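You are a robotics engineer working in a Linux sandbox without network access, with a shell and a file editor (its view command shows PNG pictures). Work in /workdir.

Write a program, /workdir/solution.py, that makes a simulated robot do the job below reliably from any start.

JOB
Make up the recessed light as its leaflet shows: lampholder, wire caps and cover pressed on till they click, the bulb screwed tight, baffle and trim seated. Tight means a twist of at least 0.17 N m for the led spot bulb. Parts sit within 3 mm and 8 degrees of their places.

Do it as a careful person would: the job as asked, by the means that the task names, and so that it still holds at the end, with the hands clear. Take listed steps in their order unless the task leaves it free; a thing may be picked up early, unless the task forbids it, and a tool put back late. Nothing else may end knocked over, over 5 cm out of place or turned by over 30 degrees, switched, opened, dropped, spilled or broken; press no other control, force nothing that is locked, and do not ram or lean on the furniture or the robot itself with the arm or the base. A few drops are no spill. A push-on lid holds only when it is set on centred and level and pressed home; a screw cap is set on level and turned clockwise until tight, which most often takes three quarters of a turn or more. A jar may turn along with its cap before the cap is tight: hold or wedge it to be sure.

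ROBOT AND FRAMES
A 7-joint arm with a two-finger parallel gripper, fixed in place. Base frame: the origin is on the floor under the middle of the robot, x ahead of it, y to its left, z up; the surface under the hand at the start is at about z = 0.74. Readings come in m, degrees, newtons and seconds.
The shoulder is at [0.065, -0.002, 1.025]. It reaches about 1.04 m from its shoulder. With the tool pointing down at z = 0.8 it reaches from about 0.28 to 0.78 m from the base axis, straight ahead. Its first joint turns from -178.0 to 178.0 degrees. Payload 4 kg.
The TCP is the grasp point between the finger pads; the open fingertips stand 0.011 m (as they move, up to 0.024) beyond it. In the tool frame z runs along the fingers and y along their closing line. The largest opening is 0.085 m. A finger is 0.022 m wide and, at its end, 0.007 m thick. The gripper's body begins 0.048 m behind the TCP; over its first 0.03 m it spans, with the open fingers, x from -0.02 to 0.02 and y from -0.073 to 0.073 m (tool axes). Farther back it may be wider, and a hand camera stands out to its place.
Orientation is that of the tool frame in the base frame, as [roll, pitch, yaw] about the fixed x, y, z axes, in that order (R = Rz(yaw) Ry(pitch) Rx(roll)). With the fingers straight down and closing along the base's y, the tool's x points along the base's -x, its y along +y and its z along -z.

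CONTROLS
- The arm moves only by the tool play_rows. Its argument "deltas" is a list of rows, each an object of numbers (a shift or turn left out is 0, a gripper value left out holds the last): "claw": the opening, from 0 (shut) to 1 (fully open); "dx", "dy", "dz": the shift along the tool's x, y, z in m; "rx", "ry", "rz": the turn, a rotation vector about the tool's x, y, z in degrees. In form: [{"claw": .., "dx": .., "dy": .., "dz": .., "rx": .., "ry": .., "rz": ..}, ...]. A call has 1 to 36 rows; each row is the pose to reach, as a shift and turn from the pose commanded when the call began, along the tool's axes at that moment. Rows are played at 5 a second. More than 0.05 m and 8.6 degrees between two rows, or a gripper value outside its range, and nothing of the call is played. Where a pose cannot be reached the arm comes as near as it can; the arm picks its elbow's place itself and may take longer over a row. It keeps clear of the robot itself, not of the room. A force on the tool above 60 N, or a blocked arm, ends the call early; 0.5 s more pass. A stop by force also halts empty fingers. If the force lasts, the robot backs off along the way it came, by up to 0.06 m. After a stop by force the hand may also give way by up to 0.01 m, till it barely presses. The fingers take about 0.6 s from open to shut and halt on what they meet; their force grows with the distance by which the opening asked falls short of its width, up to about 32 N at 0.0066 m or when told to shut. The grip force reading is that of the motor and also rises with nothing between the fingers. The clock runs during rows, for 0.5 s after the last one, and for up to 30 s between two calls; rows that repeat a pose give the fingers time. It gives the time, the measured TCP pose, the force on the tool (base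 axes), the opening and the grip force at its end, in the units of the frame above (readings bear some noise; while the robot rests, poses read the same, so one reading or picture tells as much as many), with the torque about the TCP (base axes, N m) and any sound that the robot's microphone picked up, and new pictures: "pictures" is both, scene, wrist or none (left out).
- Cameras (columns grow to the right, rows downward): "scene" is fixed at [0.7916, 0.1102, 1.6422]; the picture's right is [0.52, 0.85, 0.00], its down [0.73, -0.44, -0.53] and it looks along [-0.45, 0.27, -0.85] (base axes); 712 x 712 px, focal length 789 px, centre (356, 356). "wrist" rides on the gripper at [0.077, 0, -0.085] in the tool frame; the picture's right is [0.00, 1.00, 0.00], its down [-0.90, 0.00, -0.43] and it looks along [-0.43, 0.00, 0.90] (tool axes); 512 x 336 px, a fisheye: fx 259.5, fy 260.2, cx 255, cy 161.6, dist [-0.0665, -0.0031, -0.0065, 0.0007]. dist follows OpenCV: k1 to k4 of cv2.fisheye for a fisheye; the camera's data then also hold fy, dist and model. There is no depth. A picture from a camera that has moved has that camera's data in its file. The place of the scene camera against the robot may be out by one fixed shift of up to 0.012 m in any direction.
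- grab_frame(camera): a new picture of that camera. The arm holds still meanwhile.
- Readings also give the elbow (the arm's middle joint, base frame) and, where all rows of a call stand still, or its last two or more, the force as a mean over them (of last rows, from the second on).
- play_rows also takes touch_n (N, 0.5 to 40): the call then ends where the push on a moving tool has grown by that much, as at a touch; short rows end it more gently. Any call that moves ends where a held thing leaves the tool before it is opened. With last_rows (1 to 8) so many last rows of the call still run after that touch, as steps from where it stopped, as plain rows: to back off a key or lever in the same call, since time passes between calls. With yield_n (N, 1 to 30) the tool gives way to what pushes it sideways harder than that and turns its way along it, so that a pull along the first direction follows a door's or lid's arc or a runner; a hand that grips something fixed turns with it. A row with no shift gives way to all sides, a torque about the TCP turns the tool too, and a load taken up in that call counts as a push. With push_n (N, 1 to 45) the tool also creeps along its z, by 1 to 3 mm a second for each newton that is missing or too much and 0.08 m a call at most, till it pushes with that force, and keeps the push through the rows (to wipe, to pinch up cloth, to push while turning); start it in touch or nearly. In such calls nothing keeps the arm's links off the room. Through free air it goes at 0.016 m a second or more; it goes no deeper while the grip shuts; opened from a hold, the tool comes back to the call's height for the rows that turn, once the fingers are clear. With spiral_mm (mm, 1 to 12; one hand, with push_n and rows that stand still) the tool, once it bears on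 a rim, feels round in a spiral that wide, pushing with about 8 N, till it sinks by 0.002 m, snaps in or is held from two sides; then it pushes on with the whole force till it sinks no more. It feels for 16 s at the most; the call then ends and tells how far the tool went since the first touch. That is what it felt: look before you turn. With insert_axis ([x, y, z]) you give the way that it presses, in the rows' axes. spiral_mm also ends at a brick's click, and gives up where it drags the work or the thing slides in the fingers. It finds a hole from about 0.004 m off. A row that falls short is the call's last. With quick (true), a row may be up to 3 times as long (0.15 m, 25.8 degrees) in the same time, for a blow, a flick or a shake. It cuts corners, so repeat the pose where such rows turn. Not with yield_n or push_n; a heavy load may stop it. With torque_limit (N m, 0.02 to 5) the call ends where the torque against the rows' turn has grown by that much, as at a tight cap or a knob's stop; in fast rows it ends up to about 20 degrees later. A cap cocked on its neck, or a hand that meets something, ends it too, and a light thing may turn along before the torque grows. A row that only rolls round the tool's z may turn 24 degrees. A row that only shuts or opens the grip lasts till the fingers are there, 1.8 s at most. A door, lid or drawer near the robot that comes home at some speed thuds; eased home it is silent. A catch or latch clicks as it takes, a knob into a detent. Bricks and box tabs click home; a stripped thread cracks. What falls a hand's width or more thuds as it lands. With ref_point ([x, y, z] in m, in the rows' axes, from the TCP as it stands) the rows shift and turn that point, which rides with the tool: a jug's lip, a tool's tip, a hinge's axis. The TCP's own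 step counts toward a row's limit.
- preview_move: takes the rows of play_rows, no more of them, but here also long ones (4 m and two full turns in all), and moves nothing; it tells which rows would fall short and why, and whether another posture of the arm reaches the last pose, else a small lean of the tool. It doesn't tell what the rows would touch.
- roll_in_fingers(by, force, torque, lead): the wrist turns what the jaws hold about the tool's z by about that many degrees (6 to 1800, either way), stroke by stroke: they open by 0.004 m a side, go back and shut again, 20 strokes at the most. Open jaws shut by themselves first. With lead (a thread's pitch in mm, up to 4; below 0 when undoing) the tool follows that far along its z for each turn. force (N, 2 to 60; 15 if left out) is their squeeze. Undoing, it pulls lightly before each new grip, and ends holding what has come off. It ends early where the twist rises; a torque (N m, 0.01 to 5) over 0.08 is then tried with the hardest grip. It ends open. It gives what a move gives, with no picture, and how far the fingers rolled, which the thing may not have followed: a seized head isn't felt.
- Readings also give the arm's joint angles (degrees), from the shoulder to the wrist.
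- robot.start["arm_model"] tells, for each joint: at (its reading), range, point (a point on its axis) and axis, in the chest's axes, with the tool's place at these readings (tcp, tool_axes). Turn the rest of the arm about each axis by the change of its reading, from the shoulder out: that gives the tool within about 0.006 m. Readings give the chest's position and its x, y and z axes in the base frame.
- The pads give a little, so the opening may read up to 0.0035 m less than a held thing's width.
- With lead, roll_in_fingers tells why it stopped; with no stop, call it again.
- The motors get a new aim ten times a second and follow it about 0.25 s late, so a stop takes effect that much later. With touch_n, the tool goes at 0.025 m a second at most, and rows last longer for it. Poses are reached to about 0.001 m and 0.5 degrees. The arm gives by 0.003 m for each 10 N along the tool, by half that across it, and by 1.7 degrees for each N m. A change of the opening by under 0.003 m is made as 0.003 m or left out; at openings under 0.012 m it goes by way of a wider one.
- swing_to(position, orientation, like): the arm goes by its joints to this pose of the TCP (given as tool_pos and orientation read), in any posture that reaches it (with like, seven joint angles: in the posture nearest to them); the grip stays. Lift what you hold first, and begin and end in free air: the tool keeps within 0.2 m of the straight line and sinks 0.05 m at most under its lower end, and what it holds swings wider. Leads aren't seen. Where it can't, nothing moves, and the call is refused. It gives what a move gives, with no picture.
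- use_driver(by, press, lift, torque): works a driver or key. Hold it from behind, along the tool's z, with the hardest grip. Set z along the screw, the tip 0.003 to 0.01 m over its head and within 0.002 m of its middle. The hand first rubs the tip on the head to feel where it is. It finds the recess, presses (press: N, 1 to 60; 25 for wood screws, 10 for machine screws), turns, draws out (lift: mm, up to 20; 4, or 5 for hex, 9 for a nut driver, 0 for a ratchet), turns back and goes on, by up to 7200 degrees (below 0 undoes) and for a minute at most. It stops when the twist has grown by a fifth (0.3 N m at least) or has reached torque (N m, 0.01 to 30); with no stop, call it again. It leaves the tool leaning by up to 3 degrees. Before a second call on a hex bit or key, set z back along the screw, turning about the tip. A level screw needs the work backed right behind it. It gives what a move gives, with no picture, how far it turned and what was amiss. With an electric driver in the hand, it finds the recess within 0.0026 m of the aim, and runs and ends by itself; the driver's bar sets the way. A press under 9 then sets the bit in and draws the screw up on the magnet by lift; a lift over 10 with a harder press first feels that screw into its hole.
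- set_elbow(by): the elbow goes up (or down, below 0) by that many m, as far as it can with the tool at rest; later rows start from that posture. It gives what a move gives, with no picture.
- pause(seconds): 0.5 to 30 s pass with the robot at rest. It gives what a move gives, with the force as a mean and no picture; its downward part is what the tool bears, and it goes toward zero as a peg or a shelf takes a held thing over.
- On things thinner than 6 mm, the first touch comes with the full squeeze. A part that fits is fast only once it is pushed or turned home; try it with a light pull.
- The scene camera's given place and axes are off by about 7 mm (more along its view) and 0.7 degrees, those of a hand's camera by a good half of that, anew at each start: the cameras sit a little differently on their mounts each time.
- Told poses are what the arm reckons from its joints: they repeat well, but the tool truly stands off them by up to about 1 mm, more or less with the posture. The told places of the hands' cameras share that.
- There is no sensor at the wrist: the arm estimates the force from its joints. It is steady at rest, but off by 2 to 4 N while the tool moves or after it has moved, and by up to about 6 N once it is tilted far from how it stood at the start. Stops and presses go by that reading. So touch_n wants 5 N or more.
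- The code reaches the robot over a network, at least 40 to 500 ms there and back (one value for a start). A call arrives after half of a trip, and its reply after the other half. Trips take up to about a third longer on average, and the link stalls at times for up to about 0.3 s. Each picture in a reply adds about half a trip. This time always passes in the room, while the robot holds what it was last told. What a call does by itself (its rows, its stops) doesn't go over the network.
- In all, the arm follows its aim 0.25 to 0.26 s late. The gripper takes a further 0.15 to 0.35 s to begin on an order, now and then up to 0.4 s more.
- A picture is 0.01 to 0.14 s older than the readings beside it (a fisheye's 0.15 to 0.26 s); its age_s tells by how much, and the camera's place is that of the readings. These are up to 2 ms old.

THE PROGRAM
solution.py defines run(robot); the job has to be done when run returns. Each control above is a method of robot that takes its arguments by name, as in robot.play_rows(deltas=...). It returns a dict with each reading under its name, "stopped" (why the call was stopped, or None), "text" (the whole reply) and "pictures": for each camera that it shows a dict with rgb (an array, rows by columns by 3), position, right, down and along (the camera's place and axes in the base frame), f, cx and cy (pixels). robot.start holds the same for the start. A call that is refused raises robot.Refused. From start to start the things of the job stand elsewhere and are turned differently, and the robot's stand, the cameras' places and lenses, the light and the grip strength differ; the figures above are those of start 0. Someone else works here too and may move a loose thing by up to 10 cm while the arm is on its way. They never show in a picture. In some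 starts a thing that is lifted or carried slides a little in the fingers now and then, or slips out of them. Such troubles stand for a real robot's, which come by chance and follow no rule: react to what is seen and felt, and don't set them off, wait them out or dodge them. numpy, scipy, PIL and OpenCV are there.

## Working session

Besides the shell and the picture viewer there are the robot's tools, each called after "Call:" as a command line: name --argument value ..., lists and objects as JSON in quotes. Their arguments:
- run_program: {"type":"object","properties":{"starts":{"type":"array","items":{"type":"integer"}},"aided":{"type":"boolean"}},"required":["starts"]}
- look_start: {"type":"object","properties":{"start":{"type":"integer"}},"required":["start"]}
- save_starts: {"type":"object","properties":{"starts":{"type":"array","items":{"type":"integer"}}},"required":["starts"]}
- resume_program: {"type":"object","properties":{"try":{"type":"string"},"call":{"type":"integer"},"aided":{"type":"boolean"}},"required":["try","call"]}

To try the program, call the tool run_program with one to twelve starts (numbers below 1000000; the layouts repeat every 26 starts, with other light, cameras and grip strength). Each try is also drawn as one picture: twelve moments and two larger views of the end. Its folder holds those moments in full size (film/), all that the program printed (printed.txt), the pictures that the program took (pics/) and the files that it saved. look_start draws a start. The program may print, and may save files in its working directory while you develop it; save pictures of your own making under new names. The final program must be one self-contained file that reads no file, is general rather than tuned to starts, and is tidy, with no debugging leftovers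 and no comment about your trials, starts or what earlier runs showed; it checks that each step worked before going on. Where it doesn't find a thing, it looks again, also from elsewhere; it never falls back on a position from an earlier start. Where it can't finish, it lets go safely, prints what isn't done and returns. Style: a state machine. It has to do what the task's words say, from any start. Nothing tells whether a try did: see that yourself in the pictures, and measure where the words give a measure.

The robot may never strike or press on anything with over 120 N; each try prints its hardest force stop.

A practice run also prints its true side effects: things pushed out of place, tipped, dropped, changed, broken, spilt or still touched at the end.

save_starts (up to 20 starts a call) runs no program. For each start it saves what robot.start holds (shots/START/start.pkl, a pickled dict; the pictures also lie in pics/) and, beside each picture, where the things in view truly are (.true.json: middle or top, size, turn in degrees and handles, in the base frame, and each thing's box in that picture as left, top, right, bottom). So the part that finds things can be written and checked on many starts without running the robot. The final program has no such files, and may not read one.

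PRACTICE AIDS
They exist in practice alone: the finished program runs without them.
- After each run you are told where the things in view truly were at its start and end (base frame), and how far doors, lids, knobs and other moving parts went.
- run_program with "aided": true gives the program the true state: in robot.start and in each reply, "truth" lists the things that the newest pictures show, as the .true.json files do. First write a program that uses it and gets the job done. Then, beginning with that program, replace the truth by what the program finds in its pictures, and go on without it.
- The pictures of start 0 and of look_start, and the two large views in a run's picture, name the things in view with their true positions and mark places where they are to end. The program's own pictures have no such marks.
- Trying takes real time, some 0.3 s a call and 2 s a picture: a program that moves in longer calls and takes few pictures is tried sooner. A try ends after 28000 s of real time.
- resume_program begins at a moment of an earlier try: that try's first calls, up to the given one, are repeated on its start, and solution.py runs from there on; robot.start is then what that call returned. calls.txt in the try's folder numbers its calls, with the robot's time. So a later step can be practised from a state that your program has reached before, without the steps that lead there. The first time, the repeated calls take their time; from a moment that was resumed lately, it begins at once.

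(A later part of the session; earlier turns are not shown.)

```bash
cd /workdir && cat dev/p5_job.py
```

```text
# ---------------------------------------------------------------- the job

# A step of the leaflet: the part's place in the housing's frame, how far over it the part is lined up,
# and the state that makes it fast there.
Step = namedtuple("Step", "shape home hover finish")
STEPS = [Step(HOLDER, level([0, 0, CAN_FLOOR]), 0.030, "press"),
         Step(BULB, level([0, 0, 0.049]), 0.045, "screw"),
         Step(CAP, level([BOX_AT, -WIRE_PITCH, 0.0405]), 0.022, "press"),
         Step(CAP, level([BOX_AT, WIRE_PITCH, 0.0405]), 0.022, "press"),
         Step(CAP, level([BOX_AT, 0, 0.0405]), 0.022, "press"),
         Step(COVER, level([BOX_AT, 0, 0.0535], 90), 0.022, "press"),
         Step(BAFFLE, level([0, 0, 0.0675]), 0.045, "seat"),
         Step(TRIM, level([0, 0, 0.097]), 0.022, "seat")]
BULB_TIGHT_AT, BULB_PITCH_MM, BULB_TWIST = 0.039, 3.6, 0.25
MOST_FAULTS, MOST_PICKS, MOST_MISSES = 8, 16, 8


class Job:
    """The state machine. Each state is a method that gives the name of the next one."""

    def __init__(self, robot):
        self.robot, self.arm = robot, Arm(robot)
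        self.steps = list(STEPS)
        self.bench = self.planner = self.views = None
        self.thing = self.move = self.grip = self.seen = None
        self.faults = self.picks = self.misses = self.refusals = self.clicks = 0
        self.trouble, self.spots = "", []

    def run(self):
        state = "survey"
        while state:
            TRACE(state, self)  # DBG
            try:
                state = getattr(self, state)()
            except (Fault, self.robot.Refused) as fault:
                TELL("FAULT", fault)  # DBG
                self.trouble = str(fault)
                self.faults += 1
                if self.faults > MOST_FAULTS + 3:
                    return self.report()
                state = "recover" if self.faults <= MOST_FAULTS else "give_up"

    # ---- helpers

    @property
    def shape(self):
        return self.steps[0].shape

    @property
    def home(self):
        return self.bench.housing @ self.steps[0].home

    def update_solids(self):
        self.arm.solids = self.bench.solids(self.thing if self.grip else None)
        self.arm.load = self.grip(self.shape.hull) if self.grip else NOTHING

    def observe(self):
        view = self.arm.look()
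        self.bench.observe(view)
        self.update_solids()
        return view

    def go_to_view(self, target, distance, **options):
        """Takes the camera to a view of the target, from farther off where it can't come so near."""
        for more in (0.0, 0.03, 0.07, 0.13):
            pose = self.arm.pick_viewpoint(target, distance + more, **options)
            if pose:
                self.arm.travel(pose)
                return True
        return False

    def view_thing(self, along=-UP):
        past = self.bench.solids(self.thing) if self.shape.radius < 0.05 else ()
        return self.go_to_view(self.thing.middle, 0.15 if self.shape is CAP else 0.2, along=along, past=past)

    def miss(self, count=1):
        self.misses += count
        if self.misses > MOST_MISSES:
            self.faults = max(self.faults, MOST_FAULTS)
            raise Fault("the " + self.shape.name + " was not found")

    def forget_thing(self):
        self.bench.forget(self.thing)
        self.update_solids()

    def lose_thing(self):
        """Forgets a part that isn't where it seemed to be."""
        TELL("not where it was", self.thing.quality, self.thing.middle, TRUE(self.shape, self.thing.pose))  # DBG
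        self.bench.mirages.append((self.shape, self.thing.middle))
        self.forget_thing()
        self.miss()
        self.spots = [self.thing.middle]
        return "examine"

    def is_home(self, pose):
        """Whether a part sits at its place, though it may not be fast yet."""
        x, y, z = self.home.inverse()(pose.p)
        lowest = -0.013 if self.shape is BULB else -0.004
        return np.hypot(x, y) < 0.003 and lowest < z < 0.003 and angle_between(pose.axis, UP) < (2 if self.shape.radius > 0.05 else 8)

    def shut_to(self):
        """The opening asked for a grip. It is not quite shut, so that a part that slips isn't flicked away."""
        return self.move.grasp.hold.width - (0.003 if self.shape is CAP else 0.007)

    def holding(self):
        return self.grip is not None and self.arm.width > self.shut_to() + 0.0012

    def see_grip(self, anyhow=False):
        """The part's pose in the tool frame as the picture shows it: slid down, or, with `anyhow`, swung round."""
        arm, shape = self.arm, HELD_BULB if self.shape is BULB else self.shape
        across = arm.pose.R[:, 1]
        down = unit(across[2] * across - UP)
        pads = Pose(arm.pose([0, 0, fingertip(arm.width) - 0.006]), np.column_stack([np.cross(across, down), across, down]))
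        options = dict(views=[arm.look()], frame=pads, reaches=(10, 6, 3, 2), slack=0.001)
        last = arm.pose @ self.seen
        found = fit(shape, last, spread=(0, 0.0004, 0.006, 0, 6 * (self.shape in (HOLDER, BULB)), 0), **options)
        NOTE("grip q", found.quality, "moved", (found.pose.p - last.p) @ pads.R * 1000, float(found.pose.apart(last)[1]), TRUE(self.shape, arm.pose @ self.grip))  # DBG
        for angles in ([0], range(-84, 85, 14)) if anyhow else ():
            if found.quality < 0.7:
                guesses = [last.turned(turn(across * angle), pads.p).shifted(pads.R @ (x, 0, z))
                           for angle in angles for x in (-0.008, 0, 0.008) for z in (-0.004, 0.004, 0.012)]
                other = best_fit(shape, guesses, spread=(0.004, 0.0007, 0.004, 2, 6, 2), **options)
                distance, angle = other.pose.apart(last)
                NOTE("swung q", other.quality, float(distance), float(angle))  # DBG
                if other.quality > found.quality + 0.3 and (angle > 12 or (distance > 0.006 and shape is not COVER)):
                    found = other
        return arm.pose.inverse() @ (found.pose if found.quality > 0.45 else last)

    def check_grip(self, anyhow=False):
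        """Whether the part has moved in the fingers since it was last seen there; if so, the grip is corrected."""
        if not self.holding():
            raise Fault("the " + self.shape.name + " slipped out of the fingers")
        seen = self.see_grip(anyhow)
        distance, angle = seen.apart(self.seen)
        if distance < 0.0015 and angle < 2.5:
            return False
        self.grip, self.seen = seen @ self.seen.inverse() @ self.grip, seen
        self.update_solids()
        NOTE("slid %.1f mm %.1f deg" % (distance * 1000, angle), TRUE(self.shape, self.arm.pose @ self.grip))  # DBG
        return True

    def tool_for(self, place):
        return place @ self.grip.inverse()

    def land(self, place):
        """Lowers the held part until it touches down at the place or on something over it."""
        if self.arm.lower(self.tool_for(place).shifted(UP * 0.012), 0.005, 8) < 0.003:
            self.arm.lower(self.tool_for(place).shifted(-UP * 0.004), 0.0015)
        NOTE("landed", self.height_over(place) * 1000)  # DBG

    def height_over(self, place):
        return (self.arm.pose @ self.grip).p[2] - place.p[2]

    def let_go(self, place, play):
        """Opens the fingers off the part, which stays at the place, and lifts the hand clear of it."""
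        self.arm.set_opening(self.arm.width + 2 * play)
        self.thing.pose, self.thing.view, self.grip = place, None, None
        self.update_solids()
        self.lift_hand()

    def fingers_on(self, point, width=0.0, slants=(0,)):
        """Sets the fingertips on the part at a point; gives how much higher they met it."""
        arm = self.arm
        tool = self.planner.pressing(point, width, self.bench.solids(self.thing), slants)
        if tool is None:
            raise Fault("the fingers can't get at the " + self.shape.name)
        arm.travel(tool.shifted(UP * HOVER))
        arm.set_opening(width)
        if arm.lower(tool.shifted(UP * 0.008), 0.005, 8) < 0.003:
            arm.line(tool.shifted(-UP * 0.004), 0.002, touch_n=6)
            arm.push(8, 4)
        NOTE("proud", (arm.pose.p[2] - tool.p[2]) * 1000, arm.clicks - self.clicks)  # DBG
        return arm.pose.p[2] - tool.p[2]

    def lift_hand(self):
        self.arm.go(self.arm.pose.shifted(UP * HOVER), 0.01)

    # ---- finding the way about

    def survey(self):
        """Sweeps the hand's camera over the bench, which the scene camera points at, until the housing shows."""
        arm, scene = self.arm, self.robot.start["pictures"]["scene"]
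        eye, along = np.array(scene["position"]), np.array(scene["along"])
        middle = bearing(eye + along * (TABLE - eye[2]) / along[2] - arm.kin.foot)
        self.views, housing = [], Fit(None, 0.0)
        arm.leave_mast()
        for offs, radius in (((-39, -13, 13), 0.5), ((-52, -26, 0, 26), 0.58), ((-78, -65, 39), 0.5)):
            sides = [middle + off for off in offs]
            for side in sides if bearing(arm.pose.p - arm.kin.foot) < np.mean(sides) else sides[::-1]:
                poses = [viewpoint(arm.kin.foot + (radius + more) * heading(side) + TABLE * UP, 0.46, side, CAMERA_LEAN, 0)
                         for more in (0, 0.06, 0.12, 0.18)]
                for pose in [pose for pose, margin in zip(poses, arm.ease(poses)[0]) if margin > 8][:1]:
                    arm.swing(pose)
                    self.views.append(arm.look())
                    housing = max([housing] + find_housing(self.views[-1]), key=lambda found: found.quality)
            if housing.quality > 0.5:
                self.bench = Bench(housing.pose, find_leaflet(self.views, housing.pose))
                return "calibrate"
        raise Fault("the housing was not found")

    def calibrate(self):
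        """Views the housing from four sides, to fix its place and the camera's place on the hand."""
        arm, housing = self.arm, self.bench.housing
        arm.solids = self.bench.solids()
        side = bearing(housing.p - arm.kin.foot)
        for off, target, distance in ((-135, (0.05, 0, 0.07), 0.23), (-45, (0.1, 0, 0.06), 0.19),
                                      (45, (0.02, 0, 0.08), 0.2), (135, (0.06, 0, 0.06), 0.23)):
            if self.go_to_view(housing(target), distance, yaws=[side + off + k for k in (-20, 0, 20)]):
                self.views.append(arm.look())
        found, mount = fit_with_mount(HOUSING, housing, self.views)
        NOTE("housing", found.pose.p, bearing(found.pose.R[:, 0]), found.quality, mount)  # DBG
        if found.quality < 0.55:
            raise Fault("the housing could not be measured")
        arm.mount = mount
        self.bench = Bench(found.pose, find_leaflet(self.views[:-4], found.pose))
        self.planner = Planner(arm, self.bench)
        for view in self.views:
            self.bench.observe(view)
        self.bench.mark_table()
        self.update_solids()
        self.faults = 0
        return "locate"

    def search(self):
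        """Looks for the step's part all over the table; failing that, on and in the larger things."""
        self.miss(2)
        self.arm.set_opening(FULL_OPEN)
        grid = [self.bench.housing([x, y, 0.02]) for y, order in ((-0.14, 1), (0.1, -1))
                for x in (-0.25, -0.08, 0.09, 0.26, 0.4)[::order]]
        last = [at_height(self.thing.middle, TABLE + 0.02)] if self.thing else []
        for target in last + grid:
            if self.go_to_view(target, 0.28):
                self.observe()
            if self.bench.loose(self.shape):
                return "locate"
        self.spots = [self.bench.housing([x, 0, 0.04]) for x in (0.0, BOX_AT)] + [
            thing.middle for shape in (BAFFLE, TRIM, COVER, STAND) for thing in self.bench.loose(shape)]
        return "examine"

    def examine(self):
        """Looks from three sides for a part that has fallen or sits amiss, however and on whatever it rests."""
        if not self.spots or len(self.bench.loose(self.shape)) >= self.bench.left(self.shape):
            return "locate"
        arm, shape, spot, views = self.arm, self.shape, at_height(self.spots.pop(0), TABLE + 0.035), []
        arm.set_opening(FULL_OPEN)
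        side = bearing(spot - arm.kin.foot)
        for slant in (0 * UP, 0.4 * heading(side + 60), 0.4 * heading(side - 60)):
            if self.go_to_view(spot, 0.19 + shape.radius, along=slant - UP, unlike=[view.eye.p for view in views]):
                views.append(arm.look())
        if len(views) < 2:
            return "examine"
        taken = [thing.middle for thing in self.bench.things if thing.shape is shape]
        found = find_anywhere(shape, views, spot, self.home, self.bench.housing, taken)
        (TELL if found.quality >= 0.45 else NOTE)("examined", found.quality, self.bench.housing.inverse()(found.pose(self.shape.middle)), TRUE(self.shape, found.pose))  # DBG
        if found.quality < (0.6 if shape.radius < 0.05 else 0.45):
            return "examine"
        self.thing, self.spots = Thing(self.shape, found.pose, found.quality, views[0]), []
        self.bench.things.append(self.thing)
        self.update_solids()
        return "measure"

    def locate(self):
        """Takes a close look at the part that is to go in next."""
        parts = self.bench.loose(self.shape)
        if not parts:
            return "search"
        if self.thing not in parts:
            self.thing = min(parts, key=lambda part: self.planner.snags(part) + np.linalg.norm(part.middle - self.arm.pose.p))
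        self.arm.set_opening(FULL_OPEN)
        self.thing.view = None
        if self.view_thing():
            self.observe()
        return "measure" if self.thing.view and self.thing in self.bench.things else self.lose_thing()

    def measure(self):
        """Adds slanted views, to see whether the part lies flat and which way round it is."""
        thing, shape = self.thing, self.shape
        views, pose, sense = [thing.view], thing.pose, 0.0
        NOTE("located", thing.pose.p, thing.quality, TRUE(shape, thing.pose))  # DBG
        for end in (1, -1):
            on_its_side = abs(pose.axis[2]) < 0.7
            aside = pose.axis if on_its_side else heading(bearing(self.arm.kin.foot - pose.p) + 45)
            if self.view_thing(-UP - end * unit(at_height(aside, 0)) * (1.0 if on_its_side else 0.6)):
                views.append(self.arm.look())
            guesses = [pose.turned(turn(UP * yaw), thing.middle) for yaw in ((0, 90) if shape is HOLDER else (0,))]
            flat = best_fit(shape, guesses, views)
            leaning = fit(shape, flat.pose, views, LEANING, reaches=(12, 8, 5, 3, 2))
            pose, thing.quality = leaning if leaning.quality > flat.quality + 0.12 else flat
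            sense = sum(SENSES[shape](view, pose) for view in views) if shape in SENSES else 1.0
            NOTE("measured", flat.quality, leaning.quality, "sense", [round(float(SENSES[shape](view, pose)), 3) for view in views] if shape in SENSES else "", TRUE(shape, pose))  # DBG
            if thing.quality > 0.75 and abs(sense) > 0.1 and (shape is not CAP or not on_its_side):
                break
        thing.pose = pose if sense >= 0 else reversed_ends(shape, pose)
        self.update_solids()
        half_hidden = shape in (BAFFLE, TRIM) and thing.middle[2] > TABLE + 0.045
        if thing.quality < (0.35 if half_hidden else 0.5):
            return self.lose_thing()
        return self.steps[0].finish if self.is_home(thing.pose) else "plan"

    # ---- moving a part

    def plan(self):
        self.move = self.planner.plan(self.thing, self.thing.pose, self.home)
        if self.move:
            NOTE("move", self.move.final, float(self.move.cost), float(self.move.grasp.cost), "tool", self.move.grasp.tool.p, self.move.grasp.tool.axis, "w", self.move.grasp.hold.width, float(self.move.grasp.play), float(self.move.play), "to", self.move.place.p, self.move.place.axis)  # DBG
            return "pick"
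        if self.shape is COVER:
            return "drag"
        raise Fault("there is no way to take the " + self.shape.name)

    def drag(self):
        """Slides a part that can't be gripped to where it can, with the fingertips on its top."""
        shift = self.planner.slide(self.thing)
        self.picks += 1
        if shift is None or self.picks > MOST_PICKS:
            raise Fault("there is no way to take the " + self.shape.name)
        self.fingers_on(self.thing.pose(UP * self.shape.height), 0.0, range(0, 46, 15))
        self.arm.line(self.arm.pose.shifted(shift), 0.005, push_n=8, insert_axis=(-UP @ self.arm.pose.R).tolist())
        self.thing.pose = self.thing.pose.shifted(shift)
        self.update_solids()
        self.lift_hand()
        return "locate"

    def pick(self):
        arm, thing, grasp = self.arm, self.thing, self.move.grasp
        self.picks += 1
        if self.picks > MOST_PICKS:
            raise Fault("the " + self.shape.name + " was taken up too often")
        arm.travel(grasp.tool.shifted(UP * HOVER))
        view = arm.look()
        found = fit(self.shape, thing.pose, [view], (0.002, 0.002, 0, 0, 0, 3))
        NOTE("pre q", found.quality, (found.pose.p - thing.pose.p) * 1000, TRUE(self.shape, found.pose))  # DBG
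        if found.quality < 0.3 or found.pose.apart(thing.pose)[0] > 0.004:
            self.arm.failed.append(grasp.tool)
            TELL("moved?", found.quality)  # DBG
            return "locate"
        arm.set_opening(grasp.hold.span + 2 * grasp.play)
        if arm.lower(grasp.tool, 0.005, 8) > 0.003:
            self.arm.failed.append(grasp.tool)
            raise Fault("the fingers met something beside the " + self.shape.name)
        arm.set_opening(self.shut_to())
        self.grip = self.seen = grasp.grip.shifted((arm.pose.inverse() @ grasp.tool).p * (1, 0, 1))
        self.clicks = arm.clicks
        self.update_solids()
        if not self.holding() or arm.width > grasp.hold.width + 0.004:
            self.arm.failed.append(grasp.tool)
            self.let_go(thing.pose, grasp.play)
            raise Fault("the fingers did not take the " + self.shape.name)
        self.seen = self.see_grip()
        return "carry"

    def carry(self):
        """Takes the part over its place, keeping it low, and makes up for any slide in the fingers."""
        arm, planner, solids = self.arm, self.planner, self.bench.solids(self.thing)
        margin = 0.011
        for _ in range(6):
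            move = self.move
            grasp = move.grasp._replace(grip=self.grip, posture=arm.joints)
            moves = (planner.placings(grasp, [move.place], solids, move.final)
                     or planner.placings(grasp, planner.homes(self.shape, self.home) if move.final else [], solids, True))
            if not moves:
                raise Fault("the " + self.shape.name + " has turned too far in the fingers")
            self.move = moves[0]
            goal = self.tool_for(self.move.place).shifted(UP * (self.steps[0].hover if move.final else 0.012))
            way = planner.carry_way(goal, margin)
            NOTE("way", len(way) if way else None, max(w(arm.load)[:, 2].min() for w in way) - TABLE if way else 0)  # DBG
            DROP(self, way)  # DBG
            stopped = arm.follow(way + [goal], 0.035) if way else arm.travel(goal)
            slid = self.check_grip(anyhow=self.shape is not CAP)
            if stopped: TELL("carry stopped", stopped[:50], slid)  # DBG
            if not stopped and not slid:
                return "insert" if self.move.final else "set_down"
            margin += 0.015 * (not slid)
        raise Fault("the " + self.shape.name + " could not be brought to its place")

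    def set_down(self):
        place = self.move.place
        self.land(place)
        if self.height_over(place) > 0.002:
            self.arm.push(6, 4)
        self.let_go(settled(self.shape, place), self.move.play)
        return "locate"

    def insert(self):
        """Lowers the part into its place, feeling round for the opening where it lands too high."""
        arm, place, step = self.arm, self.move.place, self.steps[0]
        self.land(place)
        arm.push(14 if step.finish == "press" else 6)
        NOTE("pushed", self.height_over(place) * 1000)  # DBG
        if self.height_over(place) > 0.003:
            self.check_grip()
        if self.height_over(place) > 0.003:
            TELL("spiral", self.height_over(place) * 1000)  # DBG
            arm.push(12, spiral_mm=4)
            NOTE("spiralled", self.height_over(place) * 1000)  # DBG
        if self.holding() and -0.007 < self.height_over(place) <= 0.003:
            self.let_go(place, self.move.play)
            return step.finish
        arm.go(arm.pose.shifted(UP * (step.hover - self.height_over(place))), 0.005)
        self.refusals += 1
        if self.refusals % 2 == 0:
            raise Fault("the " + self.shape.name + " would not go in")
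        return "carry"

    # ---- making a part fast

    def press(self):
        """Presses on the part's top, harder and harder, until it clicks."""
        arm = self.arm
        proud = self.fingers_on(self.home(UP * self.shape.height), 0.026 if self.shape is HOLDER else 0.0)
        in_place = -0.004 < proud < 0.004
        for force in (20, 32, 45):
            if in_place and arm.clicks == self.clicks:
                arm.push(force, 10)
                NOTE("pressed", force, arm.clicks - self.clicks)  # DBG
        self.lift_hand()
        if not in_place or arm.clicks == self.clicks:
            raise Fault("the " + self.shape.name + " did not click home")
        return "advance"

    def screw(self):
        """Takes the bulb from above and turns it in until the twist rises at once on a new try."""
        arm = self.arm
        tool = self.planner.pressing(self.home(UP * (BULB.height - 0.017)), 0.05, self.bench.solids(self.thing))
        if tool is None:
            raise Fault("the fingers can't get at the bulb")
        arm.travel(tool.shifted(UP * HOVER))
        arm.set_opening(0.068)
        found = fit(BULB, self.home, [arm.look()], (0.004, 0.004, 0.004, 0, 0, 0))
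        NOTE("bulb", found.quality, (found.pose.p - self.home.p) * 1000, TRUE(BULB, found.pose))  # DBG
        if arm.lower(tool, 0.005, 8) > 0.003:
            raise Fault("the fingers met the bulb's top")
        for _ in range(5):
            reply = arm.note(self.robot.roll_in_fingers(by=1300, force=20, torque=BULB_TWIST, lead=BULB_PITCH_MM))
            if "twist" in (reply["stopped"] or "") and reply["fingers rolled"] < 45:
                break
        else:
            raise Fault("the bulb did not come tight")
        self.lift_hand()
        self.thing.pose = self.bench.housing @ level(UP * BULB_TIGHT_AT)
        proud = self.fingers_on(self.thing.pose(UP * BULB.height))
        self.lift_hand()
        if abs(proud) > 0.003:
            raise Fault("the bulb is not all the way in")
        return "advance"

    def seat(self):
        """Feels at three points that the ring lies level and all the way down."""
        outward = bearing(self.home.p - self.arm.kin.foot)
        for side in (80, 180, 280):
            proud = self.fingers_on(self.home(UP * self.shape.height) + 0.058 * heading(outward + side), 0.0, (0, 5, 10))
            self.lift_hand()
            if abs(proud) > 0.0028:
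                raise Fault("the " + self.shape.name + " is not seated")
        return "advance"

    def advance(self):
        self.thing.fixed = True
        self.steps.pop(0)
        self.thing, self.spots = None, []
        self.faults = self.picks = self.misses = self.refusals = 0
        self.arm.failed.clear()
        return "locate" if self.steps else "retreat"

    # ---- trouble and the end

    def recover(self):
        """Frees the hand, puts aside what it still holds and takes the step up again."""
        if self.planner is None:
            self.bench = None
            self.arm.rise(0.1)
            return "survey"
        if not self.steps:
            return "retreat"
        if self.holding():
            self.arm.go(self.arm.pose.shifted(UP * 0.01))
            self.check_grip(anyhow=self.shape is not CAP)
            grasp = self.move.grasp._replace(grip=self.grip, posture=self.arm.joints)
            moves = self.planner.ways_aside(self.thing, [grasp], True) or self.planner.ways_aside(self.thing, [grasp], False)
            self.move = moves[0] if moves else self.move._replace(place=self.thing.pose, final=False)
            return "carry"
        dropped = self.grip is not None
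        if dropped:
            self.thing.pose, self.grip = self.arm.pose @ self.grip, None
        self.arm.rise(0.03)
        if dropped or (self.thing and np.linalg.norm(self.thing.pose.p - self.home.p) < 0.02):
            self.spots = [self.thing.middle]
            self.forget_thing()
        return "examine"

    def give_up(self):
        """Sets down what the hand still holds where it was taken from."""
        if self.holding():
            tool = self.tool_for(self.thing.pose)
            self.arm.travel(tool.shifted(UP * HOVER))
            self.arm.lower(tool.shifted(-UP * 0.004))
            self.let_go(self.thing.pose, 0.004)
        return "retreat"

    def retreat(self):
        self.arm.rise(0.06)
        return "report"

    def report(self):
        if self.steps:
            print("Not done:", ", ".join(step.shape.name for step in self.steps), "-", self.trouble)
        else:
            print("The light is made up.")


def run(robot):
    Job(robot).run()
```

```bash
cd /workdir && cat dev/p4_bench.py
```

```text
# ---------------------------------------------------------------- what is where

class Thing:
    """A thing on the bench. `view` is the picture that its pose was taken from."""

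    def __init__(self, shape, pose, quality=1.0, view=None):
        self.shape, self.pose, self.quality, self.view = shape, pose, quality, view
        self.fixed = shape in (HOUSING, LEAFLET)

    @property
    def middle(self):
        return self.pose(self.shape.middle)

    @property
    def range(self):
        return np.linalg.norm(self.view.eye.p - self.middle) if self.view else 0.3


class Bench:
    """The things found so far, kept up to date from each picture."""

    def __init__(self, housing, leaflet):
        self.housing, self.leaflet = housing, leaflet
        self.things = [Thing(HOUSING, housing), Thing(LEAFLET, leaflet)]
        self.mirages = []
        self.table_marks = [leaflet([x, y, 0]) for x in (-0.2, 0.2) for y in (0, 0.15)]

    def solids(self, without=None):
        return [solid for thing in self.things if thing is not without for solid in solids_of(thing.shape, thing.pose)]

    def loose(self, shape):
        return [thing for thing in self.things if thing.shape is shape and not thing.fixed]

    def left(self, shape):
        return shape.count - sum(thing.shape is shape and thing.fixed for thing in self.things)

    def forget(self, thing):
        self.things = [other for other in self.things if other is not thing]

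    def hidden(self, points, view, things):
        """Which points lie inside or behind one of the things."""
        rays = points + np.arange(0, 0.2, 0.003)[:, None, None] * unit(view.eye.p - points)
        gaps = [solid.gap(rays) for thing in things for solid in solids_of(thing.shape, thing.pose)]
        return (np.min(gaps, axis=(0, 1)) < 0) if gaps else np.zeros(len(points), bool)

    def in_plain_sight(self, thing, view):
        points = thing.pose(thing.shape.hull[::max(1, len(thing.shape.hull) // 20)])
        others = [other for other in self.things if other is not thing]
        shown = view.shows(points) & ~self.hidden(points, view, others)
        return np.linalg.norm(view.eye.p - thing.middle) < 0.3 and shown.mean() > 0.85

    def enter(self, new):
        """Takes in a sighting, unless it is off the bench or a part of something seen better."""
        x, y, _ = self.housing.inverse()(new.middle)
        if new.quality < 0.6 or not (-0.42 < x < 0.52 and -0.32 < y < 0.34):
            return
        doubted = any(shape is new.shape and np.linalg.norm(p - new.middle) < 0.02 for shape, p in self.mirages)
        if doubted and new.quality < 0.9 and new.range > 0.24:
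            return
        for old in self.loose(new.shape):
            apart = np.linalg.norm(old.middle - new.middle)
            if apart < new.shape.radius + 0.007:
                better = new.quality - 0.8 * new.range > old.quality - 0.8 * old.range - 0.03 * (old.view is not new.view)
                if better or old.view is None or (apart > 0.006 and old.view is not new.view and new.range < 0.3 and new.quality > 0.85):
                    old.pose, old.quality, old.view = new.pose, new.quality, new.view
                return
        rivals = [thing for thing in self.things if thing.fixed or thing.shape is STAND or new.quality < 0.8]
        if not self.hidden(new.pose([UP * new.shape.height * 0.6]), new.view, rivals)[0]:
            self.things.append(new)

    def observe(self, view):
        """Takes in all that a picture shows on the table."""
        for shape, finder in FINDERS.items():
            for found in sorted(finder(view, TABLE) if self.left(shape) else (), key=lambda f: -f.quality):
                self.enter(Thing(shape, found.pose, found.quality, view))
        for thing in list(self.things):
            if not thing.fixed and thing.view is not view and self.in_plain_sight(thing, view):
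                there = fit(thing.shape, thing.pose, [view])
                if there.quality < 0.45 or (thing.shape is CAP and orangeness(view, there.pose(CAP.middle)) < 0.35):
                    self.forget(thing)
        for shape in FINDERS:
            ranked = sorted(self.loose(shape), key=lambda thing: -thing.quality - 0.1 * (thing.view is view))
            for thing in ranked[self.left(shape):]:
                if thing.quality < 0.8 or not self.left(shape):
                    self.forget(thing)

    def mark_table(self):
        """Notes that there is table under everything now known."""
        self.table_marks += [thing.middle for thing in self.things if thing.quality > 0.8 and thing.shape is not LEAFLET]

    def on_table(self, points):
        """How far points lie inside the part of the table that things were seen on."""
        sides = ConvexHull(np.array(self.table_marks)[:, :2]).equations
        return -(points[..., :2] @ sides[:, :2].T + sides[:, 2]).max(-1)

    def harm(self, places):
        """How likely a part that fell from these places is to be lost: from high up, near an edge or over a hollow."""
        inside, height = self.on_table(places), places[..., 2] - TABLE
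        over_hollow = np.min([solid._replace(wall=0).side(places)
                              for solid in solids_of(HOUSING, self.housing) if solid.wall], axis=0) < 0.015
        return 1 + height / 0.03 * (0.5 + 8 * np.exp(-inside / 0.1)) + 12 * over_hollow + 1000 * np.maximum(-inside, 0)

    def grid(self):
        x, y = np.meshgrid(np.arange(-0.36, 0.48, 0.015), np.arange(-0.27, 0.3, 0.015))
        return self.housing(np.stack([x, y, 0 * x], axis=-1))

    def free_spots(self, thing, foot):
        """Places well inside the table and the arm's reach with room round them, the handiest first."""
        spots = self.grid().reshape(-1, 3)
        inside = self.on_table(spots)
        room = np.min([solid._replace(wall=0).gap(spots) for solid in self.solids(thing)], axis=0) - thing.shape.radius
        reach = np.linalg.norm((spots - foot)[:, :2], axis=1)
        cost = (100 * np.linalg.norm((spots - thing.middle)[:, :2], axis=1) + 1000 * np.maximum(0.06 - room, 0)
                + 500 * np.maximum(np.abs(reach - 0.51) - 0.11, 0) + 1000 * np.maximum(0.025 - inside, 0))
        chosen = []
        for k in np.argsort(cost):
            if room[k] > 0.012 and inside[k] > 0 and all(np.linalg.norm(spots[k] - s) > 0.04 for s, _ in chosen):
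                chosen.append((spots[k], cost[k]))
            if len(chosen) == 6:
                break
        return chosen


# ---------------------------------------------------------------- choosing grasps

# How the fingers take a part: the tool's pose in the part's frame, and the opening that they shut to.
# A hold that isn't `final` serves only to move the part to a better place on the table.
# With `skew`, the fingers come askew, `span` apart, and turn the part by that angle about its x as they shut.
Hold = namedtuple("Hold", "tool width cost final skew span")


def hold(point, depth, width, slant, cost, final=True):
    """The fingertips `depth` beyond a point of the part, slanted from its axis about their closing line."""
    R = tool_down(0, slant)
    return Hold(Pose(np.array(point) - R[:, 2] * (fingertip(width) - depth), R), width, cost, final, 0, width)


def cramped_hold(shape, across, skew, slant, aside):
    """A hold for a lying part with little room round it: by its sides (`across` 0) or its ends (90), maybe askew."""
    width, span = (round(float(np.abs(heading(a)[:2]) @ (2 * shape.radius, shape.height)), 3) for a in (across, across + skew))
    straight = hold(shape.middle, 0.005, width, slant, 25 + 0.5 * abs(skew) + 1000 * abs(aside), False)
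    tool = straight.tool.turned(turn([across, 0, 0]), shape.middle)
    return straight._replace(tool=tool.shifted(aside * tool.R[:, 0]), skew=skew, span=span)


def turning_hold(slant):
    """A hold near one end of an overturned cover."""
    return hold((-0.03 * np.sign(slant), 0, COVER.height), 0.0, 0.060, slant, 0, False)


def slants(least, most, step=15):
    return sorted({sign * slant for slant in range(least, most + 1, step) for sign in (1, -1)})


HOLDS = {
    HOLDER: [hold((0, 0, 0.026), 0.007, 0.038, s, 0.3 * abs(s), abs(s) <= 15) for s in slants(0, 105)]
    + [hold((0, 0, 0.012), 0.007, 0.038, s, 30, False) for s in slants(120, 165)],
    BULB: [hold((0, 0, 0.0555), 0.012, 0.050, s, 0.3 * abs(abs(s) - 34) + 20 * (s > 0), abs(s) < 80)
           for s in slants(14, 144, 10)]
    + [hold((0, 0, 0.012), 0.006, 0.026, s, 40, False) for s in slants(60, 135)],
    CAP: [hold((0, 0, 0.0115), depth, 0.014, s, 0.3 * abs(s) + 20 * (depth < 0.005))
          for s in slants(0, 15) for depth in (0.004, 0.009)]
    + [hold((0, 0, 0.0115), 0.004, 0.014, s, 0.5 * abs(abs(s) - 45) + 4 * (s > 0), False)
       for s in slants(31, 59, 7) + slants(75, 90)]
    + [hold((0, 0, 0.0075), 0.004, 0.014, s, 25, False) for s in slants(105, 135)]
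    + [hold((x, 0, 0.0115), 0.004, 0.014, s, 30 + 1000 * abs(x), False) for s in (0, 180) for x in (-0.007, -0.004, 0.004, 0.007)]
    + [cramped_hold(CAP, across, skew, s, aside) for across in (0, 90, -90) for skew in (0, -13, 13, -26, 26)
       for s in slants(75, 105) for aside in (0, -0.005, 0.005) if abs(skew) < 20 or not across],
    COVER: [hold((x, 0, 0.0), 0.0, 0.060, s, 0.4 * abs(s) + 500 * abs(x), abs(x) < 0.04 and abs(s) <= 40)
            for s in slants(0, 50, 10) for x in (0, -0.015, 0.015, -0.03, 0.03, -0.045, 0.045)]
    + [turning_hold(s) for s in slants(120, 132, 6)]
    + [hold((0, 0, COVER.height), 0.0, 0.060, s, 5, False) for s in slants(150, 180)],
    BAFFLE: [hold((0, y, 0.019 + 0.00012 * abs(s)), 0.0, 0.008, s, abs(s)) for s in slants(0, 15) for y in (-0.063, 0.063)],
    TRIM: [hold((0, y, 0.002), 0.0, 0.0225, s, 0.4 * abs(s)) for s in slants(0, 36, 12) for y in (-0.0638, 0.0638)],
}
HOVER = 0.045
DETOUR = 45

# `grip` is the part's pose in the tool frame; `play` is how far each finger opens off it.
Grasp = namedtuple("Grasp", "tool posture grip hold play cost")
Move = namedtuple("Move", "grasp place play final cost")


def settled(shape, pose):
    """Where a part that is put down in a pose comes to rest."""
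    if shape is not COVER or not 0.1 < pose.axis[2] < 0.5:
        return pose
    yaw = bearing(-pose.axis)
    return level(at_height(pose.p + 0.04 * heading(yaw), TABLE), yaw)


class Planner:
    """Chooses how to take a part and where to put it, within the arm's reach and the room round the hand."""

    def __init__(self, arm, bench):
        self.arm, self.bench = arm, bench

    def snags(self, thing):
        """How often taking a part has gone wrong where it lies now."""
        return sum(np.linalg.norm(tool.p - thing.middle) < 0.04 for tool in self.arm.failed)

    def strain(self, tools, width, plays, solids):
        """The cost of working at each tool pose (inf where it can't be done), the fingers' play and the posture."""
        cost, play = np.full(len(tools), np.inf), np.zeros(len(tools))
        if not tools:
            return cost, play, np.zeros((0, 7))
        (low, posture), (high, above) = (self.arm.ease([tool.shifted(UP * k) for tool in tools]) for k in (0, HOVER))
        margin = np.minimum(low, high)
        able = np.nonzero((margin > 7) & (np.abs(posture - above).max(1) < 45))[0]
        wrist = hand(width)[hand(width)[:, 2] < -0.03]
        able = able[clearance(wrist, [tools[k] for k in able], [TABLE_TOP]) > 0.006]
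        shut = clearance(hand(width), [tools[k] for k in able], solids, 0.01)
        able, shut = able[shut > 0.0005], shut[shut > 0.0005]
        for each in plays:
            gap = clearance(hand(width + 2 * each), [tools[k] for k in able], solids, 0.01)
            tight = 3000 * (0.01 - gap) + 2500 * (plays[0] - each) + 15000 * np.maximum(0.004 - gap, 0)
            better = (gap > 0.0015) & (tight < cost[able])
            cost[able[better]], play[able[better]] = tight[better], each
            able = able[gap < 0.01]
        cost += 2 * np.maximum(20 - margin, 0) + np.maximum(np.abs(posture[:, 0]) - 75, 0) + 6 * (posture[:, 5] < 0)
        for k in np.nonzero(np.isfinite(cost))[0]:
            cost[k] += 40 * (self.arm.setbacks(tools[k]) + self.arm.setbacks(tools[k].shifted(UP * HOVER)))
        return cost, play, posture

    def grasps(self, shape, pose, solids, final_only=False):
        """For each hold that can be had on a part, the best way to get it."""
        floor = pose(shape.hull)[:, 2].min()
        spins = [pose @ level([0, 0, 0], spin) for spin in range(0, 360, 180 if shape is COVER else 15)]
        options = []
        for each in HOLDS[shape]:
            for spun in spins if each.final or not final_only else ():
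                spun = spun.turned(turn(spun.R[:, 0] * each.skew), spun(shape.middle)) if each.skew else spun
                tool = spun @ each.tool
                if tool.axis[2] < -0.46 and abs(tool.R[2, 1]) < (0.14 if shape is CAP else 0.52):
                    up = unit(UP - tool.R[2, 1] * tool.R[:, 1])
                    tips = tool(hand(each.width)[hand(each.width)[:, 2] > 0])
                    options.append((each, spun, tool.shifted(up * max(0, floor + 0.0013 - tips[:, 2].min()) / up[2])))
        best = {}
        for span in {each.span for each, _, _ in options}:
            alike = [option for option in options if option[0].span == span]
            strains = self.strain([tool for _, _, tool in alike], span, (0.008, 0.005, 0.0025), solids)
            for (each, spun, tool), cost, play, posture in zip(alike, *strains):
                cost += each.cost + 25 * abs(tool.R[2, 1])
                if np.isfinite(cost) and (id(each) not in best or cost < best[id(each)].cost):
                    best[id(each)] = Grasp(tool, posture, tool.inverse() @ spun, each, play, cost)
        return sorted(best.values(), key=lambda grasp: grasp.cost)

    def placings(self, grasp, places, solids, final):
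        """The moves that bring a grasped part to one of the places, the best first."""
        places = [place for place in places if (place @ grasp.grip.inverse()).axis[2] < (-0.25 if final else -0.46)]
        tools = [place @ grasp.grip.inverse() for place in places]
        costs, plays, postures = self.strain(tools, grasp.hold.width, (0.005, 0.002), solids)
        costs += 0.06 * np.abs(postures - grasp.posture).max(1) + 15 * (postures[:, 5] * grasp.posture[5] < 0)
        return [Move(grasp, places[k], plays[k], final, grasp.cost + costs[k])
                for k in np.argsort(costs) if np.isfinite(costs[k])]

    def homes(self, shape, home):
        return [home @ level([0, 0, 0], spin) for spin in range(0, 360, 180 if shape is COVER else 15)]

    def straight_home(self, shape, grasps, home, solids):
        best = None
        for grasp in grasps:
            if grasp.hold.final and (best is None or grasp.cost < best.cost - 3):
                for move in self.placings(grasp, self.homes(shape, home), solids, True)[:1]:
                    best = move if best is None or move.cost < best.cost else best
        return best

    def rests(self, thing, spot, upright, solids):
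        """The ways to put a part down at a spot: upright, or else such that it is easily taken up and turned.

        A cover is turned upright by standing it on its end, leaning so that it falls the right way."""
        shape, yaws = thing.shape, range(0, 360, 20)
        overturned = shape is COVER and thing.pose.axis[2] < 0
        if upright and overturned:
            poses = [lying(COVER, spot, yaw, 18) for yaw in yaws]
        elif upright:
            return [level(spot, yaw) for yaw in yaws] if shape is not BULB else []
        elif overturned or shape in (HOLDER, BULB, CAP):
            poses = [reversed_ends(COVER, level(spot, yaw)) if overturned else
                     lying(shape, spot, yaw, BULB_RISE * (shape is BULB)) @ level([0, 0, 0], 180) for yaw in yaws]
            onward = turning_hold(-126) if overturned else hold(shape.middle, 0.0, 2 * shape.radius, -45, 0)
            costs = self.strain([pose @ onward.tool for pose in poses], onward.width, (0.008,), solids)[0]
            poses = [pose for pose, cost in zip(poses, costs) if cost <= min(costs.min() + 8, 25)]
        else:
            return []
        return [pose @ level([0, 0, 0], spin) for pose in poses for spin in (0, 180)]

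    def ways_aside(self, thing, grasps, upright):
        """The moves that put a part down at a free spot, the best first."""
        solids, moves = self.bench.solids(thing), []
        for spot, cost in self.bench.free_spots(thing, self.arm.kin.foot):
            if moves and moves[0].cost < grasps[0].cost + cost + 5:
                break
            places = self.rests(thing, spot, upright, solids)
            moves += [move._replace(cost=move.cost + cost)
                      for grasp in grasps for move in self.placings(grasp, places, solids, False)[:1]]
            moves.sort(key=lambda move: move.cost)
        return moves

    def plan(self, thing, pose, home, detours=2):
        """The best move home, else to a resting place from which at most `detours` - 1 more are needed."""
        solids = self.bench.solids(thing)
        grasps = self.grasps(thing.shape, pose, solids, not detours)
        direct = self.straight_home(thing.shape, grasps, home, solids)
        if not detours or not grasps or (direct and direct.cost < DETOUR + 15):
            return direct
        options = [direct] if direct else []
        for upright in (True, False):
            for move in self.ways_aside(thing, grasps[:8], upright)[:3]:
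                if options and move.cost + DETOUR > min(option.cost for option in options):
                    break
                then = self.plan(thing, settled(thing.shape, move.place), home, detours - 1)
                if then:
                    options.append(move._replace(cost=move.cost + DETOUR + then.cost))
                    break
        return min(options, key=lambda move: move.cost, default=None)

    def safest_track(self, start, end, radius, reach):
        """The track over the bench with the least harm from a fall along it, for a load of a radius, within a reach."""
        cells = self.bench.grid()
        for solid in self.arm.solids:
            cells[..., 2] = np.maximum(cells[..., 2], solid.top * (solid._replace(wall=0).side(cells) < radius))
        index, cells = np.arange(cells[..., 0].size).reshape(cells.shape[:2]), cells.reshape(-1, 3) + UP * 0.011
        out = np.linalg.norm((cells - self.arm.kin.foot)[:, :2], axis=1)
        harm = self.bench.harm(cells) + 1000 * np.maximum(np.maximum(out - reach, 0.33 - out), 0)
        a, b = np.hstack([[p.ravel(), q.ravel()] for p, q in (
            (index[1:], index[:-1]), (index[:, 1:], index[:, :-1]),
            (index[1:, 1:], index[:-1, :-1]), (index[1:, :-1], index[:-1, 1:]))])
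        graph = coo_matrix((np.linalg.norm(cells[a] - cells[b], axis=1) * (harm[a] + harm[b]), (a, b)), (len(cells),) * 2)
        first, last = (np.argmin(np.linalg.norm((cells - p)[:, :2], axis=1)) for p in (start, end))
        onward, path = dijkstra(graph, False, last, True)[1], [first]
        while path[-1] != last:
            path.append(onward[path[-1]])
        return np.vstack([start, gaussian_filter1d(cells[path], 1.5, axis=0, mode="nearest")[1:-1], end])

    def carry_way(self, goal, margin):
        """The way to a goal on which the load would come to least harm in a fall, or None if the arm has none."""
        arm, middle = self.arm, self.arm.load.mean(0)
        start, end = arm.pose(middle), goal(middle)
        radius = np.linalg.norm((arm.load - middle) @ goal.R[:2].T, axis=1).max() + margin + 0.01
        share, length = np.linspace(0, 1, 20)[:, None], np.linalg.norm(end - start)
        aside = np.sin(np.pi * share) * np.cross(UP, unit(at_height(end - start, 0)))
        tracks = [start + share * (end - start) + bow * aside for bow in (0, -0.08, 0.08, -0.16, 0.16) if abs(bow) <= length]
        tracks += [self.safest_track(start, end, radius, reach) for reach in (0.76, 0.7, 0.64) if length > 0.05]

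        def risk(way):
            poses = [arm.pose] + way + [goal]
            lowest = np.array([at_height(pose(middle), pose(arm.load)[:, 2].min()) for pose in poses])
            harm = self.bench.harm(lowest)
            return (harm[1:] + harm[:-1]) @ np.maximum(np.linalg.norm(np.diff(lowest, axis=0), axis=1), 0.018)

        ways = [way for track in tracks for way in arm.low_ways(track, goal, margin)]
        return next(filter(arm.can_follow, sorted(ways, key=risk)), None)

    def pressing(self, point, width, solids, slants=(0,)):
        """The easiest tool pose with the fingertips on a point, or None."""
        tools = [Pose(point - R[:, 2] * fingertip(width) + UP * 0.011 * abs(R[2, 0]), R)
                 for R in (tool_down(yaw, slant) for yaw in range(0, 360, 15) for slant in slants)]
        costs = (self.strain(tools, width, (0.0,), solids)[0] + [0.5 * angle_between(tool.axis, -UP) for tool in tools]
                 + 0.05 * np.abs(self.arm.ease(tools)[1] - self.arm.joints).max(1))
        return tools[np.argmin(costs)] if np.isfinite(costs.min()) else None

    def slide(self, thing):
        """A free way along the table to where a part that can't be gripped can be, or None."""
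        solids, options = self.bench.solids(thing), []
        inward = bearing(self.arm.kin.foot - thing.pose.p)
        for shift in (length * heading(inward + off) for length in (0.04, 0.07, 0.1) for off in slants(0, 90, 30)):
            end = thing.pose.shifted(shift)
            gaps = clearance(thing.shape.hull, between(thing.pose, end, 10), solids)
            if gaps.min() >= min(0.008, gaps[0] - 0.0005) and self.bench.on_table(end.p) > 0:
                options += [(grasp.cost + 100 * np.linalg.norm(shift), shift)
                            for grasp in self.grasps(thing.shape, end, solids)[:1]]
        return min(options, key=lambda option: option[0])[1] if options else None
```

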